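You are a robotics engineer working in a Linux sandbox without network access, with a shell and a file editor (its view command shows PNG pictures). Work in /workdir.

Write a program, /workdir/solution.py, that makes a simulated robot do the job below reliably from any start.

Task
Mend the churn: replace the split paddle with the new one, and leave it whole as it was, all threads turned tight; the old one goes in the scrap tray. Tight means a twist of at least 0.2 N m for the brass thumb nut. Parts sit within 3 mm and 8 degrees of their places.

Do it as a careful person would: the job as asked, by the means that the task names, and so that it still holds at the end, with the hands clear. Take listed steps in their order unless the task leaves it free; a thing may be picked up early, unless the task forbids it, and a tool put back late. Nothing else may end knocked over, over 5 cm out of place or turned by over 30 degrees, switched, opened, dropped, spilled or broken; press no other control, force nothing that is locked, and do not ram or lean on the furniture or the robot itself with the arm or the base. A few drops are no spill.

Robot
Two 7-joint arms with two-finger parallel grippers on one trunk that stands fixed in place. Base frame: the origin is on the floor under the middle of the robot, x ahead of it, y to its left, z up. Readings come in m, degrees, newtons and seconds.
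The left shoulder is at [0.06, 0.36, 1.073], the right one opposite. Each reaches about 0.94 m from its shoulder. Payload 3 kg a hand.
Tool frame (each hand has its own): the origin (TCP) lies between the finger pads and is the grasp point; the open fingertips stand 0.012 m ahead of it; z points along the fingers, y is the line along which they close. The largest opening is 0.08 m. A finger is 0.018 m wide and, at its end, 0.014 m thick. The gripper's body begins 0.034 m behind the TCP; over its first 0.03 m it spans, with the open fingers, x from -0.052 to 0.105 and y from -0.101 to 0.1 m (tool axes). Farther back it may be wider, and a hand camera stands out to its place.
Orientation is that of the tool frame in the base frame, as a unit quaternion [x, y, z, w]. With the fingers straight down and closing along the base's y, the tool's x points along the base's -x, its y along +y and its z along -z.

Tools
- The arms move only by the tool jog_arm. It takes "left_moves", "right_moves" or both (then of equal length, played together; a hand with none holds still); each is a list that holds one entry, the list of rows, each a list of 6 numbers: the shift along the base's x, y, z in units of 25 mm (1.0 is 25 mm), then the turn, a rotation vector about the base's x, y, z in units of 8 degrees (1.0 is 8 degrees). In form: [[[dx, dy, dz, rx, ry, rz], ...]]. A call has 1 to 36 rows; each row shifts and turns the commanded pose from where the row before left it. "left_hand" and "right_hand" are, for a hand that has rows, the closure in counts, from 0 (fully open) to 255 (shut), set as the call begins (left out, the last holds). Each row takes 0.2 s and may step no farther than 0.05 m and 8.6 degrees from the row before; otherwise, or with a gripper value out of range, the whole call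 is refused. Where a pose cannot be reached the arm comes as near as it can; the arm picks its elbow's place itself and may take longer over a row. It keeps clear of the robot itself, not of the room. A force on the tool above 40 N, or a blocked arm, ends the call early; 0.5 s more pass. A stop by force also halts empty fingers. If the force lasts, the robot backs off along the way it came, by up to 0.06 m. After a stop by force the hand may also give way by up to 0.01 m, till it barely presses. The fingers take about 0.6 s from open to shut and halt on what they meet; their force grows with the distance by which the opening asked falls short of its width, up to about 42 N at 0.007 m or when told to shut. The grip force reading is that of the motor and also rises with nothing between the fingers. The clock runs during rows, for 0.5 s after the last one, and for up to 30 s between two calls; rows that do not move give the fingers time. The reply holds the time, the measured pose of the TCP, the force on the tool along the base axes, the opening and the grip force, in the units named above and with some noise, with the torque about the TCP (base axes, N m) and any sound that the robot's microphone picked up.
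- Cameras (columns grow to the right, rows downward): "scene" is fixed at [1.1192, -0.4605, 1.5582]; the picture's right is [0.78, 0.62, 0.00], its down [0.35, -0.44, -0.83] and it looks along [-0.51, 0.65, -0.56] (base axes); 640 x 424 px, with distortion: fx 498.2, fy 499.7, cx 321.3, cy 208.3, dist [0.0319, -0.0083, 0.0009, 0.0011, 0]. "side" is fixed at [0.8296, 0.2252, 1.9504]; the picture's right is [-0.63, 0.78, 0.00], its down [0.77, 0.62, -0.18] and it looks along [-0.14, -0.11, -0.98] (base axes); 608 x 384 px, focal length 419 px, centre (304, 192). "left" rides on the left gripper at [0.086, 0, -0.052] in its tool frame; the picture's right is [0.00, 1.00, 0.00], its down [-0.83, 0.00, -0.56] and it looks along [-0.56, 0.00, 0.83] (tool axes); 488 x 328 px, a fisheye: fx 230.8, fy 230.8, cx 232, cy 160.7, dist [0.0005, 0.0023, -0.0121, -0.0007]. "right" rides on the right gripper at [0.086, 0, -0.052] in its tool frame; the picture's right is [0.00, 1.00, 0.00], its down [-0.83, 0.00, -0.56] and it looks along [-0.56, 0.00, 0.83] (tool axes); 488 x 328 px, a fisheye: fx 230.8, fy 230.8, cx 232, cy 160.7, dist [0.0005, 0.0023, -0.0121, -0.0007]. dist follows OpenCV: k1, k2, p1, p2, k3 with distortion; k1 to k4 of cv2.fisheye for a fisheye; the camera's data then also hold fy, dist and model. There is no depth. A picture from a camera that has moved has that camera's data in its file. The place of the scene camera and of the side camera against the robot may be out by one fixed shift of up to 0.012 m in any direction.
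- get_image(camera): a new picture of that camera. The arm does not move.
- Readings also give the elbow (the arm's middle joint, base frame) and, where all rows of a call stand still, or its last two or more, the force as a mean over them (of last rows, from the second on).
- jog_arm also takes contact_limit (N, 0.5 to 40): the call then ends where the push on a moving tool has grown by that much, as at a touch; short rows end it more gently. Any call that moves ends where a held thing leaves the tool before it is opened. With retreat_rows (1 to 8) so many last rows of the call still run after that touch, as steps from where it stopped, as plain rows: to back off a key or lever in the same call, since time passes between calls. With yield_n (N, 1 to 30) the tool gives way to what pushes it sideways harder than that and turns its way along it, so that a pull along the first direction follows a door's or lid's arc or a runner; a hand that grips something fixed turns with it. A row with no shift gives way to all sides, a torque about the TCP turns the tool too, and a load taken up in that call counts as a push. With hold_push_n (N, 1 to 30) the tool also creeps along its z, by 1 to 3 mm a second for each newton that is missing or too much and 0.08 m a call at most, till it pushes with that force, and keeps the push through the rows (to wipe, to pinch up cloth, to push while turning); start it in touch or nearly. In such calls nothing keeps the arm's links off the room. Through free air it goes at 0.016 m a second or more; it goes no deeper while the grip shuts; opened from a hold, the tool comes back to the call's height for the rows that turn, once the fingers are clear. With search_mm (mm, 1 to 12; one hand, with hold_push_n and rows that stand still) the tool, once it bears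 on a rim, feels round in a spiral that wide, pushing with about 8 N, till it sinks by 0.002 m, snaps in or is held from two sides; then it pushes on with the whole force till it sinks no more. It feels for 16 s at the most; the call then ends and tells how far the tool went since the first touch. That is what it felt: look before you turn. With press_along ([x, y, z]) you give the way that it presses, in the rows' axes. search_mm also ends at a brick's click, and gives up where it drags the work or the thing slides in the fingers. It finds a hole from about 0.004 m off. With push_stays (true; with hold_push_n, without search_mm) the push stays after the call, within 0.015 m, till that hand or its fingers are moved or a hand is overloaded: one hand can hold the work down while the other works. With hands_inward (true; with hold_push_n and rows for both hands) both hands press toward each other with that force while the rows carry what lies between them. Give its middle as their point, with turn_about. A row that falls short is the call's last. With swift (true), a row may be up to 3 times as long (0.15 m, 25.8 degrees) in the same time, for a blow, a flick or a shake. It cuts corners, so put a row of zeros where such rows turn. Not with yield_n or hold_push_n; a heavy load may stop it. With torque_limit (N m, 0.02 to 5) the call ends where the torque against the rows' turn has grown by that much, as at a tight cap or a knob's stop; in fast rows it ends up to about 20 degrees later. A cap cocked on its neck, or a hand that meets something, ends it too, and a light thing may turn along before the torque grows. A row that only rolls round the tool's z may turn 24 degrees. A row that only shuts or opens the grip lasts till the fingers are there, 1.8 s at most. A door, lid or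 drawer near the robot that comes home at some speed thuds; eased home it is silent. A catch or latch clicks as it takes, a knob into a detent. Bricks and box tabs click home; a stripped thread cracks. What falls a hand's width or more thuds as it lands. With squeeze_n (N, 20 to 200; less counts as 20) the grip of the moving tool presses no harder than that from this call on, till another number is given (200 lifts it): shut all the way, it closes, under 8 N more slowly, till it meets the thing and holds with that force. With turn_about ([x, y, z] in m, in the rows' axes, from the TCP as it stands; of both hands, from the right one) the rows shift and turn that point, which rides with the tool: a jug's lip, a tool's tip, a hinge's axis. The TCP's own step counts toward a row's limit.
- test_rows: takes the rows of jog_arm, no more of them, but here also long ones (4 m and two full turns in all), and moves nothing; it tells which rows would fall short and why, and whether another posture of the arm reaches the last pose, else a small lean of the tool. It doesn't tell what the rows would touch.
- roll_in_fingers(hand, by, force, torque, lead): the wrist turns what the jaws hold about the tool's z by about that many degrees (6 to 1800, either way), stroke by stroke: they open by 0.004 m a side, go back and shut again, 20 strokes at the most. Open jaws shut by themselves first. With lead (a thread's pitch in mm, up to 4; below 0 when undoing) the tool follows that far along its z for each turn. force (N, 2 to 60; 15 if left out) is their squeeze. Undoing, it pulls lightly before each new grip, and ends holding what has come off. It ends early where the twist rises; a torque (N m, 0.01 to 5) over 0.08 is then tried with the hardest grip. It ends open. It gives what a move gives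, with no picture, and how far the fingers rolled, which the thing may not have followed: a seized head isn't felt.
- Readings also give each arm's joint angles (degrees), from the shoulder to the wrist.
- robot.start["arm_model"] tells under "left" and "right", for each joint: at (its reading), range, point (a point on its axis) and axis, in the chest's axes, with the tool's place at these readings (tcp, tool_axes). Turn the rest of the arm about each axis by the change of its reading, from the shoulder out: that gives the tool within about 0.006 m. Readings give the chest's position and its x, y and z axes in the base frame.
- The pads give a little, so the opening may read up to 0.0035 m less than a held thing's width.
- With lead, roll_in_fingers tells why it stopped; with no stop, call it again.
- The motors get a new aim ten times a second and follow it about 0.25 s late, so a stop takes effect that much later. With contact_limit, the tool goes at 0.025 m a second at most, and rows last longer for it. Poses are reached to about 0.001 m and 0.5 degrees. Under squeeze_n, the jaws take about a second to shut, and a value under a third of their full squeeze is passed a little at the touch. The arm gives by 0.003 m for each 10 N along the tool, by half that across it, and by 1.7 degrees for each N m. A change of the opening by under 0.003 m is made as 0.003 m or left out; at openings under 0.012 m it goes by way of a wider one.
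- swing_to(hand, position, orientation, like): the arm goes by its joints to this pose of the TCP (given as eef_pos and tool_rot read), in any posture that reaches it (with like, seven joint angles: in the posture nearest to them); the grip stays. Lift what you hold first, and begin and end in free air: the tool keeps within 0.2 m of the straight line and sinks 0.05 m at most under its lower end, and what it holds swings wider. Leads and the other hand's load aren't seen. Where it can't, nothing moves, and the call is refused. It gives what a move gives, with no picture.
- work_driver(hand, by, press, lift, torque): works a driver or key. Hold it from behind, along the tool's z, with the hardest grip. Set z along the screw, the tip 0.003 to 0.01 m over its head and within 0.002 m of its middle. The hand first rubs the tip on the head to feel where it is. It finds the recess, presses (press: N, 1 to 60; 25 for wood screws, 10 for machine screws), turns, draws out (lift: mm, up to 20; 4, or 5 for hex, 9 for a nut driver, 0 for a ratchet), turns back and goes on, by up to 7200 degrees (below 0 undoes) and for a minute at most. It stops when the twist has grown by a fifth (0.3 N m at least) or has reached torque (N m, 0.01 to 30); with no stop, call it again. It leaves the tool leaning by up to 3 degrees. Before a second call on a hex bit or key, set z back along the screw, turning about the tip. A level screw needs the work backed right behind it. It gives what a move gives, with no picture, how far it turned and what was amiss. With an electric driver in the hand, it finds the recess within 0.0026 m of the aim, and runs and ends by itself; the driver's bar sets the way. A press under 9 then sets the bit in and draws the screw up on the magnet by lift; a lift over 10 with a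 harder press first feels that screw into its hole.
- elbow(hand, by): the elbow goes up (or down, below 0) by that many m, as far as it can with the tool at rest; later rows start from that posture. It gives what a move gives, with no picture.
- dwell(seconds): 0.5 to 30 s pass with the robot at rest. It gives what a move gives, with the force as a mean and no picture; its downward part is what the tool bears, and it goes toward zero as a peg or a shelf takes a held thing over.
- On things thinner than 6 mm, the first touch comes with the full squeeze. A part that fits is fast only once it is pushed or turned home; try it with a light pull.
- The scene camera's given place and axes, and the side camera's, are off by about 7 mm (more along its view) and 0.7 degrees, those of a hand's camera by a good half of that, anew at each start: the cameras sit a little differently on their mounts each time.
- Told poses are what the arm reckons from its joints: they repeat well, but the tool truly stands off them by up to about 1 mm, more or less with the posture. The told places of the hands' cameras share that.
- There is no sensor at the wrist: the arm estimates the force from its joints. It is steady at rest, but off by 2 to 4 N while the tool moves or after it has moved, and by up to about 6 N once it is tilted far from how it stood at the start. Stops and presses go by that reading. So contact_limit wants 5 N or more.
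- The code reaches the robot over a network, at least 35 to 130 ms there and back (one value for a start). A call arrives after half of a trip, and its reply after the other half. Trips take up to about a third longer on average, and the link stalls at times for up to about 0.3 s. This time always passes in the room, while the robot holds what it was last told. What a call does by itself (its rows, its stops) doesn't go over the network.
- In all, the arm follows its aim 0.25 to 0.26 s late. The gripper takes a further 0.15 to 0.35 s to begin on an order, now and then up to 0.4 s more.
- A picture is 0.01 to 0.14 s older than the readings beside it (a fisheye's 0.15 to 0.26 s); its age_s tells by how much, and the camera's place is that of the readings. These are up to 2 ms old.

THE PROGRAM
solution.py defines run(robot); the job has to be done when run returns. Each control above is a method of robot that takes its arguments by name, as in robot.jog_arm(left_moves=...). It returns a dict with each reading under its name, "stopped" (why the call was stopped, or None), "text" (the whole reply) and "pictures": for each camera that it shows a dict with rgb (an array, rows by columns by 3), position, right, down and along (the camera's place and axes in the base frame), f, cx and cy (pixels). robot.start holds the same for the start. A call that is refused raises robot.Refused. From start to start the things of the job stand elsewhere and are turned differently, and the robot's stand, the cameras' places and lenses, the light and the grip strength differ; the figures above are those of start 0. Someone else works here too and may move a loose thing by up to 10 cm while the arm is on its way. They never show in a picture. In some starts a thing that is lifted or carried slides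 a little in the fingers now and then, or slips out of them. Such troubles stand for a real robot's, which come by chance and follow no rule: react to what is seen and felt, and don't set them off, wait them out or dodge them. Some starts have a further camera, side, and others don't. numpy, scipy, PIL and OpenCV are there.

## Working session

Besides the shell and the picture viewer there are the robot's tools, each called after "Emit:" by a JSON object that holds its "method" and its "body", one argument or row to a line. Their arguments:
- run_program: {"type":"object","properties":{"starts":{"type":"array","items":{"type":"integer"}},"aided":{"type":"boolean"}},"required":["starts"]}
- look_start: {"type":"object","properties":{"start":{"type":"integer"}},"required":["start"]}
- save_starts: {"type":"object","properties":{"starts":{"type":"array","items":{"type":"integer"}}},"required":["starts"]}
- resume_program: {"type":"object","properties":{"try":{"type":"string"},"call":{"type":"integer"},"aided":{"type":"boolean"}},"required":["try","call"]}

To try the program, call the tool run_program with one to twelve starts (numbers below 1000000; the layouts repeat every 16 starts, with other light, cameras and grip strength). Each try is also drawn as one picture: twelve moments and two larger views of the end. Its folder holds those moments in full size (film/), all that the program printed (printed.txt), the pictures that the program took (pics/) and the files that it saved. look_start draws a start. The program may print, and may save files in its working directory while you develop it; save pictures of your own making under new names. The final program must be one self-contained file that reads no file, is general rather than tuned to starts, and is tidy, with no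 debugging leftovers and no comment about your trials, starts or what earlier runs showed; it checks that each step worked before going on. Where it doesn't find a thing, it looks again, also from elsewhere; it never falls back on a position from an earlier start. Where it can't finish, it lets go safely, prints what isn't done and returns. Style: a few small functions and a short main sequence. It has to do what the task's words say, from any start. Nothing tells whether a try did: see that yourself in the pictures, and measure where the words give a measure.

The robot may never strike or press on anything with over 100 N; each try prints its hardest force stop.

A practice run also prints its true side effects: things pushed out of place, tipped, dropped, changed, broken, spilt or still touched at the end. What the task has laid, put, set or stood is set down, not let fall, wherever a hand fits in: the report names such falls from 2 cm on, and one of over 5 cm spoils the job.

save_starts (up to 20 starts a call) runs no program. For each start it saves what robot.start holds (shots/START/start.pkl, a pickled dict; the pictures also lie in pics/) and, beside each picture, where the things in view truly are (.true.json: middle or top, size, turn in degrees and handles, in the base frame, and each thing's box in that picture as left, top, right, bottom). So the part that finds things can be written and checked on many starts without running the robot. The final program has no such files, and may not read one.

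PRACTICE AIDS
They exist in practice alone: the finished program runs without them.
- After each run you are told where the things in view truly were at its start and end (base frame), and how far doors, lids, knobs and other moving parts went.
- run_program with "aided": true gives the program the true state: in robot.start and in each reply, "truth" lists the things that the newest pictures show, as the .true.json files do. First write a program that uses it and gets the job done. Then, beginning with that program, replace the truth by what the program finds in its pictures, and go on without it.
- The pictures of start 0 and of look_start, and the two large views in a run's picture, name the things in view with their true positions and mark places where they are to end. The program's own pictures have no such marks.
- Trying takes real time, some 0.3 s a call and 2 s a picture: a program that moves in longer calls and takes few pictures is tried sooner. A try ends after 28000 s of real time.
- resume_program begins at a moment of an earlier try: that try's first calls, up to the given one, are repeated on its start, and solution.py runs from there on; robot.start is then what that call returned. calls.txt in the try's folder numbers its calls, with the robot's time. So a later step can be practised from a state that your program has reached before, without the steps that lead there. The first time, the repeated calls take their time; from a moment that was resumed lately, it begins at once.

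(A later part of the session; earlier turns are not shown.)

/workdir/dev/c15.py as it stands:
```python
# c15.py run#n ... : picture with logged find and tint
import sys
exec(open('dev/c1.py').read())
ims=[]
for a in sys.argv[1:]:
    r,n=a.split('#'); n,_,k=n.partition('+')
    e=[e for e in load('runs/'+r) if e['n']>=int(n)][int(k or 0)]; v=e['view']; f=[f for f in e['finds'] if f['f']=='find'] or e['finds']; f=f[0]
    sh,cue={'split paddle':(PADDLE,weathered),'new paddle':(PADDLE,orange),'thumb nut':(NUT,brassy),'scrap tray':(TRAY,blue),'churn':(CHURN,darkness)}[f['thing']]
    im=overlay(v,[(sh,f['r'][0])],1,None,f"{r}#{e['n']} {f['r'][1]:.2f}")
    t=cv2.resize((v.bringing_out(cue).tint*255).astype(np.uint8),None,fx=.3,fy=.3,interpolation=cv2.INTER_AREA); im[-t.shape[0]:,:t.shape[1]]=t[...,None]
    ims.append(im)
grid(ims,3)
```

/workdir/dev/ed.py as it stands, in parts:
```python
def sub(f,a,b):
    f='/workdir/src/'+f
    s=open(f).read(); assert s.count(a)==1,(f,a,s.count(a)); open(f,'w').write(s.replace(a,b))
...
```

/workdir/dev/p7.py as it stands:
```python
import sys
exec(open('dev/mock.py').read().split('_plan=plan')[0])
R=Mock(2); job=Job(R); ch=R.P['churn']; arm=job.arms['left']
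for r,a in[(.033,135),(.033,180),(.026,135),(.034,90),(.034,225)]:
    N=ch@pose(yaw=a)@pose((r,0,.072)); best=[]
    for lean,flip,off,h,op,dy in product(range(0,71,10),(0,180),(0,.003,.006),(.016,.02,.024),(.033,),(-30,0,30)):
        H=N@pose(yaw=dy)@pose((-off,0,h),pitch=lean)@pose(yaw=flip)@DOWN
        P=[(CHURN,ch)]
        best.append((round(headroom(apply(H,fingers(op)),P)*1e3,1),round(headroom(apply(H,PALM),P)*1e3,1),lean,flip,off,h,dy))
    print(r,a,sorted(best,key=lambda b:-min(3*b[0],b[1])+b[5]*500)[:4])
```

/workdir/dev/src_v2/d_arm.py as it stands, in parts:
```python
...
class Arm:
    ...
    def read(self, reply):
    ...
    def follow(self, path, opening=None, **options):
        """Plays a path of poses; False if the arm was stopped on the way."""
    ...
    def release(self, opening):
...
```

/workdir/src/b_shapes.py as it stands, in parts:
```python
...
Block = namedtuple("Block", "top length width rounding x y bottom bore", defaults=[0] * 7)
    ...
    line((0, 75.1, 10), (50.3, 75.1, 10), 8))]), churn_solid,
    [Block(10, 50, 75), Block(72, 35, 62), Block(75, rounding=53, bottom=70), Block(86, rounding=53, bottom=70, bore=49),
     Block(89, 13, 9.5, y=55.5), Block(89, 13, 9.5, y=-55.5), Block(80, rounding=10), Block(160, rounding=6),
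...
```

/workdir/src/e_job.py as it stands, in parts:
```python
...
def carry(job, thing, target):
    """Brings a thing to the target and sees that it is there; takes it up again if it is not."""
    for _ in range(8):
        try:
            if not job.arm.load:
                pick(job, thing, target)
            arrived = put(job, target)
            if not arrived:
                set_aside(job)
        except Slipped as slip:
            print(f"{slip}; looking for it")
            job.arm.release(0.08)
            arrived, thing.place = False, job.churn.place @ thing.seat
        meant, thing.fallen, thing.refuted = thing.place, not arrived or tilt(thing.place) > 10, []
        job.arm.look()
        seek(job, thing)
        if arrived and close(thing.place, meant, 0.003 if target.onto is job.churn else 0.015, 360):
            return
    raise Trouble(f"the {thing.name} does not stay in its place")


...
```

```bash
cd /workdir; cat > /tmp/e.py <<'E'
exec(open('/workdir/dev/ed.py').read())
sub('b_shapes.py','Block(75, rounding=53, bottom=70)','Block(72, rounding=53, bottom=70)')
sub('b_shapes.py','Block(86, rounding=53, bottom=70, bore=49)','Block(86, rounding=53, bottom=70, bore=49.3)')
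sub('e_job.py','''            job.arm.release(0.08)
''','''            job.arm.follow([job.arm.aim], job.arm.held.width + 0.008)
''')
E
python3 /tmp/e.py; sed -i 's/(0,.003,.006),(.016,.02,.024),(.033,),(-30,0,30)/(.003,.005,.007),(.015,.017,.019),(.032,),(0,)/; s/range(0,71,10),(0,180)/range(25,61,5),(0,180)/; s/+b\[5\]\*500//' dev/p7.py; python3 dev/p7.py | sed 's/np.float64//g'; python3 dev/c15.py 028_start51#118 028_start48#80 028_start56#88
```

```text
0.033 135 [((0.9), (3.5), 35, 0, 0.005, 0.019, 0), ((0.9), (4.1), 35, 180, 0.005, 0.019, 0), ((0.9), (2.1), 35, 180, 0.007, 0.019, 0), ((0.9), (2.0), 35, 0, 0.007, 0.019, 0)]
0.033 180 [((3.3), (14.2), 45, 0, 0.007, 0.019, 0), ((3.3), (13.6), 45, 180, 0.007, 0.019, 0), ((3.3), (13.7), 60, 0, 0.007, 0.019, 0), ((3.3), (13.7), 60, 180, 0.007, 0.019, 0)]
0.026 135 [((3.2), (9.8), 55, 0, 0.005, 0.019, 0), ((3.2), (9.8), 55, 180, 0.005, 0.019, 0), ((3.1), (10.2), 50, 0, 0.005, 0.019, 0), ((3.1), (10.2), 50, 180, 0.005, 0.019, 0)]
0.034 90 [((3.0), (12.1), 40, 0, 0.003, 0.019, 0), ((3.0), (10.7), 40, 0, 0.005, 0.019, 0), ((3.0), (12.8), 40, 180, 0.003, 0.019, 0), ((3.0), (10.8), 40, 180, 0.005, 0.019, 0)]
0.034 225 [((0.9), (3.1), 35, 180, 0.007, 0.019, 0), ((0.9), (2.6), 35, 0, 0.007, 0.019, 0), ((0.7), (4.4), 35, 0, 0.005, 0.019, 0), ((0.7), (5.1), 35, 180, 0.005, 0.019, 0)]
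```

View /workdir/view/a.png

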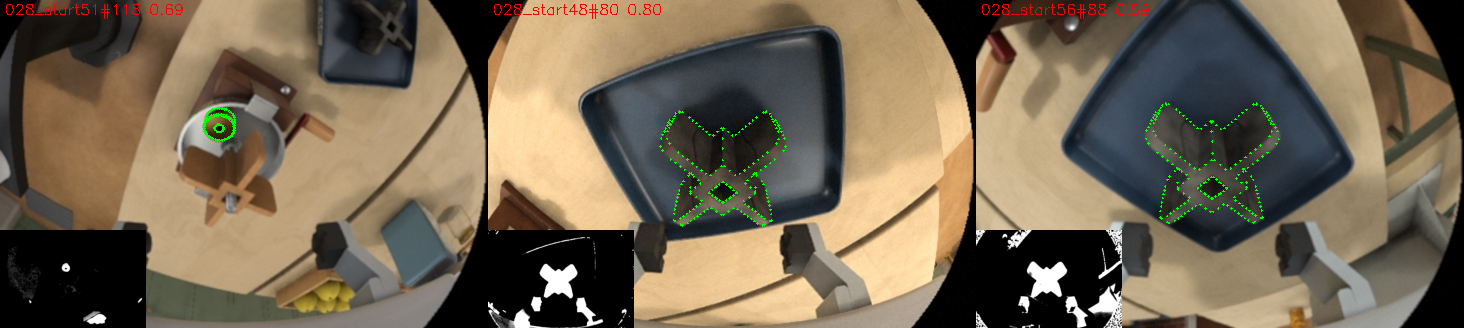

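```bash
cd /workdir; wc -l src/*; cat dev/build.sh
```

```text
   80 src/a_head.py
  143 src/b_shapes.py
  387 src/c_vision.py
  200 src/d_arm.py
  517 src/e_job.py
 1327 total
#!/bin/bash
cd /workdir; cat src/*.py > solution.py
[ "$1" = dev ] && cat dev/shim.py >> solution.py
python3 -m py_compile solution.py && wc -l solution.py
```

```bash
cd /workdir; cat src/e_job.py
```

```text
# ---------------------------------------------------------------- the workplace

HOVER = 0.05          # the hand looks at a thing from this far above its grip
SPINDLE_LIFT = 0.07   # draws a paddle clear of the spindle
GAPE = 0.054          # the opening with which the hand comes down
MARGINS = (0.009, 0.003)   # in reach and room: the one preferred, and the least
NUT_GRIP, NUT_WIDTH = pose((0, 0, 0.016)), 0.0272
LOOKOUTS = [("left", 0.52, 0.15), ("left", 0.55, -0.08), ("left", 0.52, 0.42), ("left", 0.68, 0.2),
            ("right", 0.52, -0.25), ("right", 0.68, -0.15)]

# Where a thing may be put: places in the frame of what it goes onto (None for the bench), the best first; the step
# of the turns that will do; how far it comes straight down; how much too high it may come to rest;
# and its tilt (None for as it lay).
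Target = namedtuple("Target", "onto places step lift slack tilt", defaults=[0])

# The hand's pose in a thing's frame, the width between the pads, and how awkward the grip is.
Grip = namedtuple("Grip", "pose width mark")


def grips(holds, width, yaws, mark=0):
    """The grips at these poses of the pads, turned about the thing's axis and with the camera on either side."""
    return [Grip(pose(yaw=yaw) @ hold @ pose(yaw=flip) @ DOWN, width, mark + flip / 15)
            for hold in holds for flip in (0, 180) for yaw in yaws]


def nut_hold(lean):
    """The pads on the knurl, with the fingertips just off the bench whichever way up the nut lies."""
    return pose((-0.005 * np.sin(np.radians(lean)), 0, np.interp(lean, (0, 20, 90, 100), (16, 17.5, 17, 1.5)) * MM),
                pitch=-lean)


# A paddle is best held across the corners of its hub; else by its two ends, by a vane, or across the tips of two.
PADDLE_GRIPS = (grips([pose((0, 0, 0.035), pitch=-lean) for lean in range(0, 22, 7)], 0.0368, range(45, 360, 90))
                + grips([pose((-0.014, 0, 0.022), pitch=-90) @ pose(yaw=90)], 0.044, range(0, 360, 15), 50)
                + grips([pose((-0.031, 0, 0.032), pitch=-lean) for lean in range(-21, 92, 7)], 0.006, range(0, 360, 90), 100)
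                + grips([pose((-0.027, 0, 0.03), pitch=-lean) for lean in range(0, 131, 10)], 0.065, range(45, 360, 90), 120))
# The nut is held across its knurl; else by its two faces.
NUT_GRIPS = (grips([nut_hold(lean) for lean in range(0, 171, 10)], NUT_WIDTH, range(0, 360, 30))
             + grips([pose((-0.005, 0, 0.009), pitch=-90) @ pose(yaw=90)], 0.018, range(0, 360, 15), 50))
# How the parts may lie after a fall: by themselves (rests), or propped up (leans).
PADDLE_RESTS = [pose(yaw=yaw, pitch=90) @ pose(yaw=45) for yaw in range(90, 270, 15)]
PADDLE_LEANS = [pose(yaw=yaw, pitch=tip) @ pose(yaw=spin)
                for yaw, tip, spin in product(range(0, 360, 20), (20, 40, 60, 80), (15, 45, 75))]
NUT_RESTS = [pose(pitch=180)] + [pose(yaw=yaw, pitch=tip) for yaw, tip in product(range(0, 360, 20), (59, 90))]
NUT_LEANS = [pose(yaw=yaw, pitch=tip) for yaw, tip in product(range(0, 360, 20), (25, 155))]


def gape(grip):
    return max(GAPE, grip.width + 0.015)


def turned(T, step):
    return [T @ pose(yaw=yaw) for yaw in range(0, 360, step)]


class Job:
    """The arms and the things of the job."""

    def __init__(self, robot):
        self.arms = {side: Arm(robot, side) for side in ("left", "right")}
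        self.arm = self.arms["left"]
        paddle = 0.025, 0.035, range(0, 90, 15), PADDLE_RESTS, PADDLE_LEANS, PADDLE_GRIPS, PADDLE_SEAT
        self.churn = Thing("churn", CHURN, darkness, 0.06, 0.07, range(0, 360, 20))
        self.tray = Thing("scrap tray", TRAY, blue, 0.012, 0.07, range(0, 180, 15))
        self.old = Thing("split paddle", PADDLE, weathered, *paddle)
        self.new = Thing("new paddle", PADDLE, orange, *paddle)
        self.nut = Thing("thumb nut", NUT, brassy, 0.01, 0.014, [0], NUT_RESTS, NUT_LEANS, NUT_GRIPS, THREAD_START)

    def around(self, thing=None):
        """The shapes and places of all other things that stand somewhere."""
        return [(other.shape, other.place) for other in (self.churn, self.tray, self.old, self.new, self.nut)
                if other is not thing and other.place is not None]

    def use(self, arm):
        """Gives the bench to this arm; the other one withdraws."""
        for other in self.arms.values():
            if other is not arm and not close(other.aim, other.rest, 0.01, 5):
                other.travel(other.rest)
        self.arm = arm
        return arm


def outlooks(job):
    """The newest picture, and then one from each lookout. A hand that holds something does all the looking."""
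    yield job.arm.view
    for side, x, y in LOOKOUTS:
        if side == job.arm.side or not job.arm.load:
            arm = job.use(job.arms[side])
            arm.travel(arm.within_reach(pose((x, y, 1.22)) @ DOWN), None if arm.load else 0.08)
            yield arm.look()


def spot(job, view, thing):
    """Whether the picture shows the thing; its place is brought up to date."""
    place, support = find(view, thing, job.around(thing))
    if support >= SURE:
        thing.place = place
    return support >= SURE


def seek(job, thing):
    """Looks for a thing from everywhere; the second time round it may lie anywhere and any way up."""
    for _ in range(2):
        if any(spot(job, view, thing) for view in outlooks(job)):
            return
        thing.fallen, thing.refuted = True, []
    raise Trouble(f"the {thing.name} is nowhere to be seen")


def overviews(job, thing):
    """Pictures from over a thing, from three sides."""
    top = pose((*thing.place[:2, 3], TRAVEL_Z))
    arm = job.use(max(job.arms.values(), key=lambda arm: arm.spare_reach(top @ DOWN)))
    for turn in (0, 110, -110):
        arm.travel(arm.within_reach(top @ pose(yaw=arm.middle_yaw(top) + turn) @ DOWN), 0.08)
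        yield arm.look()


def inspect(job, thing):
    """Looks down on a thing and its neighbours, and gives its place; a thing that is not there is sought anew."""
    neighbours = [other for other in (job.tray, job.old, job.new, job.nut)
                  if other is not thing and not on_churn(other) and close(other.place, thing.place, 0.2, 360)]
    for view in overviews(job, thing):
        neighbours = [other for other in neighbours if not spot(job, view, other)]
        if spot(job, view, thing):
            return thing.place
    thing.refuted.append(thing.place)
    thing.place = job.churn.place @ thing.seat
    seek(job, thing)
    return pose()


def on_churn(thing):
    return thing.place[2, 3] > TABLE_Z + 0.06


def parking(job, thing):
    """Places on bare wood for a thing: first those that are roomy and near the churn."""
    places, bare = job.wood
    room = np.minimum(bare, clearance(places, job.around(thing))) - thing.radius
    marks = 3 * np.minimum(room, 0.045) - norm(places - job.churn.place[:3, 3], axis=-1)
    best = []
    for place in places[room > 0.025][np.argsort(-marks[room > 0.025])]:
        if all(norm(place - other) > 0.035 for other in best):
            best.append(place)
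    return Target(None, [pose(place) for place in best], 30, HOVER, 0.005)


def stopovers(job, thing):
    """Where to set a thing down for a better grip: upright, nearly so, on its side, or at least nearer."""
    target = parking(job, thing)
    return [target._replace(tilt=angle) for angle in (0, 10, 20, 90, 100, None)]


# ---------------------------------------------------------------- carrying

def frame_of(target):
    return target.onto.place if target.onto else pose()


def can_be_righted(job, thing, T):
    """Whether a thing that is laid down so stands, or leaves room for a hand to lean in from where its top points."""
    x, y, _ = T[:3, 2] - (0.1, 0, 0)
    hand = pose((*T[:2, 3], TABLE_Z + 0.02), np.degrees(np.arctan2(-y, -x)), -30) @ DOWN
    return tilt(T) < 45 or any(arm.can_work(hand, 0.08, HOVER, job.around(thing), MARGINS[0]) for arm in job.arms.values())


def stance_for(thing, grip, angle):
    """How a thing stands when it is tipped by this angle in the way that brings the hand upright."""
    if angle is None:
        return standing(thing.shape, thing.place if tilt(thing.place) > 10 else pose())
    axis = np.cross((0, 0, 1), grip.pose[:3, 2])
    return standing(thing.shape, nudge(np.r_[0, 0, 0, angle * axis / (norm(axis) + 1e-9)]))


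def goal_for(job, arm, thing, grip, target, margins):
    """The goal, in the target's frame, that the hand can serve with this grip and the least turning, or None."""
    frame, others, yaw = frame_of(target), job.around(thing), arm.numbers(arm.aim)[3]
    stance = stance_for(thing, grip, target.tilt)
    for margin, place in product(margins, target.places):
        if hand_room(frame @ place @ stance @ grip.pose, gape(grip)) > margin:
            for goal in sorted([T @ stance for T in turned(place, target.step)],
                               key=lambda T: abs(arm.numbers(frame @ T @ grip.pose)[3] - yaw)):
                if (arm.can_work(frame @ goal @ grip.pose, gape(grip), target.lift, others, margin)
                        and (target.onto or can_be_righted(job, thing, frame @ goal))):
                    return goal
    return None


def plan(job, thing, target, failed):
    """The arm, grip and opening to take a thing with: suited to the target, else to a stopover, else None."""
    def failures(grip):
        return sum(close(thing.place @ grip.pose, T, 0.01, 15) for T in failed)

    def awkwardness(option):
        arm, grip, narrow, margin = option
        hold = thing.place @ grip.pose
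        return (grip.mark - tilt(hold) + abs(heading(hold @ DOWN)) / 15 + 10 * (arm.side == "right") + 15 * narrow
                + 25 * (margin < MARGINS[0]) + 200 * failures(grip))

    untried = [grip for grip in thing.grips if failures(grip) < 2]
    ranked = sorted(product(job.arms.values(), untried, (False, True), MARGINS), key=awkwardness)
    ranked = ((arm, grip, grip.width + 0.009 if narrow else gape(grip), margin) for arm, grip, narrow, margin in ranked)
    usable = ((arm, grip, opening, margin) for arm, grip, opening, margin in ranked
              if arm.can_work(thing.place @ grip.pose, opening, draw_for(thing), job.around(), margin))
    targets = [target, *stopovers(job, thing)]
    for aim, options in zip(targets, tee(usable, len(targets))):
        for arm, grip, opening, margin in options:
            if goal_for(job, arm, thing, grip, aim, [margin]) is not None:
                return arm, grip, opening
    return None


def draw_for(thing):
    """How far a thing is lifted straight up."""
    return SPINDLE_LIFT if on_churn(thing) else HOVER


def pick(job, thing, target):
    """Takes a thing up; it is looked at once more from just above, since it may have been moved."""
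    failed, inspected = [], pose()
    for _ in range(14):
        choice, certain = plan(job, thing, target, failed), close(thing.place, inspected, 0.02, 360)
        if choice is None and certain:
            raise OutOfReach(f"neither hand gets at the {thing.name}")
        if choice:
            arm, grip, opening = choice
            job.use(arm).travel(raised(thing.place @ grip.pose, HOVER), opening)
        if not (choice and (spot(job, arm.look(), thing) or certain)):
            inspected = inspect(job, thing)
            continue
        hold = thing.place @ grip.pose
        top = raised(hold, HOVER)
        if not (close(arm.tool, top, 0.012, 8) and arm.can_work(hold, opening, draw_for(thing), job.around(), 0)):
            continue
        arm.settle(top, 1.2 * MM)
        if arm.lower(hold[2, 3], 0.003) and arm.grip(grip.width):
            arm.carry(thing, grip)
            if arm.feel(draw_for(thing), 15):
                return
        failed.append(hold)
        arm.release(opening)
        arm.lift(top[2, 3] - arm.aim[2, 3])
        inspected = inspect(job, thing)
    raise Trouble(f"the {thing.name} cannot be picked up")


def sight(job, target):
    """Looks how the held thing sits in the fingers, and gives the target's frame as the same picture shows it."""
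    arm = job.arm
    carried, support = find_in_hand(arm.look(), arm.load, arm.held.pose)
    if support >= SURE:
        arm.held = arm.held._replace(pose=inv(carried) @ arm.tool)
    arm.load.place = arm.tool @ inv(arm.held.pose)
    if target.onto is job.churn:
        place, support = find_near(arm.view, job.churn, job.churn.place, job.around(job.churn))
        return place if support >= SURE else job.churn.place
    if target.onto:
        seek(job, target.onto)
    return frame_of(target)


def lower_onto(job, target, height):
    """Lowers the held thing till it rests; on the spindle it feels round for the hole if it has to."""
    arm = job.arm
    if arm.lower(height - 0.003, 0.003 + target.slack):
        return True
    if target.onto is job.churn:
        arm.follow([arm.aim] * 2, hold_push_n=7, search_mm=4, press_along=[0, 0, -1])
    return arm.tool[2, 3] < height + target.slack


def put(job, target):
    """Sets the held thing down and lets go; False if the hand cannot serve the target as it holds the thing."""
    arm, thing = job.arm, job.arm.load
    for _ in range(7):
        goal = goal_for(job, arm, thing, arm.held, target, MARGINS)
        if goal is None:
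            return False
        arm.travel(raised(frame_of(target) @ goal @ arm.held.pose, target.lift))
        goal = sight(job, target) @ goal
        hand = goal @ arm.held.pose
        top = raised(hand, target.lift)
        if not (close(arm.tool, top, 0.012, 8) and arm.can_work(hand, gape(arm.held), target.lift, job.around(thing), 0)):
            continue
        arm.settle(top, target.slack / 4)
        if lower_onto(job, target, hand[2, 3]):
            thing.place = goal
            arm.release(gape(arm.held))
            arm.lift(HOVER)
            return True
        arm.feel(top[2, 3] - arm.aim[2, 3], 20)
        if not target.onto:
            target = target._replace(places=[T for T in target.places if not close(T, goal, 0.08, 360)])
    return False


def set_aside(job):
    if not any(put(job, stopover) for stopover in stopovers(job, job.arm.load)):
        raise Trouble(f"the {job.arm.load.name} cannot be set down")


def carry(job, thing, target):
    """Brings a thing to the target and sees that it is there; takes it up again if it is not."""
    for _ in range(8):
        try:
            if not job.arm.load:
                pick(job, thing, target)
            arrived = put(job, target)
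            if not arrived:
                set_aside(job)
        except Slipped as slip:
            print(f"{slip}; looking for it")
            job.arm.follow([job.arm.aim], job.arm.held.width + 0.008)
            arrived, thing.place = False, job.churn.place @ thing.seat
        meant, thing.fallen, thing.refuted = thing.place, not arrived or tilt(thing.place) > 10, []
        job.arm.look()
        seek(job, thing)
        if arrived and close(thing.place, meant, 0.003 if target.onto is job.churn else 0.015, 360):
            return
    raise Trouble(f"the {thing.name} does not stay in its place")


# ---------------------------------------------------------------- the thumb nut on its stud

STROKE = 2 * TWIST
CLIMB = PITCH * STROKE / 360
TIGHT = 0.27   # N m, with something in hand for the error of the reading


def take_hold(job, way):
    """Grips the nut on its stud, with the wrist wound back for a full stroke (way 1 undoes, -1 tightens)."""
    arm = job.use(job.arms["left"])
    hold = pose(job.nut.place[:3, 3]) @ NUT_GRIP
    yaw = arm.middle_yaw(hold) - way * TWIST
    if not close(arm.aim, hold, 0.07, 360) or tilt(arm.aim) < 178:
        arm.travel(raised(hold, HOVER) @ DOWN, GAPE)
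    arm.roll(yaw - arm.numbers(arm.aim)[3])
    hold = hold @ pose(yaw=yaw) @ DOWN
    if arm.aim[2, 3] > hold[2, 3] + 0.006:
        arm.settle(raised(hold, 0.025), 1.0 * MM)
        arm.lower(hold[2, 3], 0.003)
    arm.settle(hold, 1.2 * MM)
    if not arm.grip(NUT_WIDTH):
        raise Trouble("the fingers do not find the thumb nut on its stud")


def twist_borne(job):
    """Leans on the nut in small steps, and gives the twist that it stood.

    The reading drifts as the arm moves, so the twist is what it loses when the fingers open at rest.
    """
    arm, borne = job.arm, 0.0
    take_hold(job, -1)
    slack = arm.twist
    for _ in range(60):
        arm.roll(-2)
        if arm.twist - slack > TIGHT:
            loaded = arm.twist
            arm.release(0.038)
            slack, borne = arm.twist, loaded - arm.twist
            if borne > TIGHT:
                return borne
            arm.grip(NUT_WIDTH)
    arm.release(0.038)
    return borne


# ---------------------------------------------------------------- the steps

def calibrate(job):
    """Finds how each camera sits on its hand, from where the fingers show, and how it renders the wood."""
    for arm in job.arms.values():
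        arm.mount, support = mount_from_fingers(arm.view)
        if support < 0.6:
            job.use(arm).travel(pose((0.6, 0.25 * arm.sign, 1.15)) @ DOWN)
            arm.mount, support = mount_from_fingers(arm.look())
        arm.view.mount = arm.mount
        arm.view.wood = arm.wood = wood_colour(arm.view)
    job.use(job.arms["left"])


def place_churn(job, place):
    job.churn.place, job.old.place, job.nut.place = place, place @ PADDLE_SEAT, place @ NUT_SEAT
    for thing in (job.tray, job.old, job.new, job.nut):
        thing.area = place[:2, 3:] + BENCH


def measure_churn(job, whole):
    """Looks at the churn closely from two opposite sides, which also trues up the left camera."""
    arm = job.use(job.arms["left"])
    arm.travel(pose(job.nut.place[:3, 3]) @ raised(NUT_GRIP, 0.04) @ DOWN, GAPE)
    views = [arm.look()]
    churn, _ = find_near(arm.view, whole, whole.place, ())
    arm.roll(-170)
    arm.follow([arm.aim])
    views.append(arm.look())
    sightings = [(view, view.visible(whole.shape, churn)) for view in views]
    x, support = adjust(sightings, lambda x: [inv(view.tool @ nudge(x[6:]) @ arm.mount) @ churn @ nudge(x[:6])
                                              for view in views], (2, 2, 1, 0, 0, 1, 0.3, 0.3, 0.3, 0.5, 0.5, 0.5))
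    if support >= SURE:
        arm.mount = nudge(x[6:]) @ arm.mount
        place_churn(job, churn @ nudge(x[:6]))
    return support >= SURE


def survey(job):
    """Finds the churn, bare wood for the nut, the tray and the new paddle."""
    for _ in range(3):
        job.churn.place = job.old.place = job.nut.place = None
        whole = Thing("churn", WHOLE_CHURN, darkness, 0.06, 0.07, range(0, 360, 20))
        seek(job, whole)
        whole.place = max((find_near(job.arm.view, whole, T, ()) for T in turned(whole.place, 90)),
                          key=lambda fit: fit[1])[0]
        place_churn(job, whole.place)
        for view in outlooks(job):
            job.wood = [part[::5, ::5] for part in bare_wood(view, job.nut.area + (0.02, -0.02), job.around())]
            if len(parking(job, job.new).places) > 5:
                break
        seek(job, job.tray)
        seek(job, job.new)
        if measure_churn(job, whole):
            return
    raise Trouble("the churn does not show clearly from close by")


def undo_nut(job):
    """Unscrews the nut stroke by stroke, till a light pull brings it away."""
    arm = job.arms["left"]
    for _ in range(16):
        take_hold(job, 1)
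        if arm.roll(STROKE, CLIMB):
            job.nut.place = raised(job.nut.place, CLIMB)
        if arm.feel(0.02, 8):
            return arm.carry(job.nut, Grip(NUT_GRIP @ DOWN, NUT_WIDTH, 0))
        arm.release(0.038)
    raise Trouble("the thumb nut does not come off")


def park_nut(job):
    """Puts the nut by. One that has fallen where no hand fits waits there till the paddles are out of the way."""
    try:
        carry(job, job.nut, parking(job, job.nut))
    except OutOfReach as why:
        print(f"For now {why}.")


def scrap_old_paddle(job):
    floor = [pose((x, y, 0.005)) for x, y in [(0, 0), (0, 0.015), (0, -0.015), (0.02, 0), (-0.02, 0)]]
    carry(job, job.old, Target(job.tray, floor, 30, HOVER, 0.007, None))


def fit_new_paddle(job):
    if on_churn(job.nut):
        carry(job, job.nut, parking(job, job.nut))
    carry(job, job.new, Target(job.churn, [PADDLE_SEAT], 90, SPINDLE_LIFT, 0.0025))


def seat_nut(job):
    """Sets the nut on its stud. If it falls onto the lid, the paddle has to come off once more to free it."""
    stud = Target(job.churn, [THREAD_START], 30, 0.02, 0.0025)
    try:
        carry(job, job.nut, stud)
    except OutOfReach:
        if not on_churn(job.nut):
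            raise
        carry(job, job.new, parking(job, job.new))
        fit_new_paddle(job)
        carry(job, job.nut, stud)


def tighten_nut(job):
    """Runs the nut down till the pads slip on it, sees that it is home, and measures the twist."""
    arm, home = job.arms["left"], job.churn.place @ NUT_SEAT
    gap = THREAD_START[2, 3] - NUT_SEAT[2, 3]
    for _ in range(4):
        for _ in range(int(gap / CLIMB) + 2):
            job.nut.place = raised(home, gap)
            take_hold(job, -1)
            arm.roll(-STROKE, -min(CLIMB, gap))
            arm.release(0.038)
            gap = max(gap - CLIMB, 0)
        twist = twist_borne(job)
        arm.lift(0.03)
        seen, support = find_near(arm.look(), job.nut, home, job.around(job.nut))
        gap = max(seen[2, 3] - home[2, 3], 0) if support >= SURE else 0
        if twist > TIGHT and support >= SURE and close(seen, home, 0.002, 360):
            print(f"The thumb nut is home and stands a twist of {twist:.2f} N m.")
            return
    raise Trouble("the thumb nut does not turn tight")


def withdraw(job):
    """Sets down what is still held, and takes both hands clear."""
    if job.arm.load:
        set_aside(job)
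    job.arm.release(GAPE)
    job.arm.lift(0.02)
    job.use(None)


STEPS = (calibrate, survey, undo_nut, park_nut, scrap_old_paddle, fit_new_paddle, seat_nut, tighten_nut)


def run(robot):
    job, left = Job(robot), list(STEPS)
    try:
        while left:
            left[0](job)
            left.pop(0)
        print("The churn is mended.")
    except (Trouble, robot.Refused) as why:
        print(f"Stopped: {why}. Not done:", ", ".join(step.__name__.replace("_", " ") for step in left))
    try:
        withdraw(job)
    except (Trouble, robot.Refused) as why:
        print(f"The hands are not clear: {why}")
```

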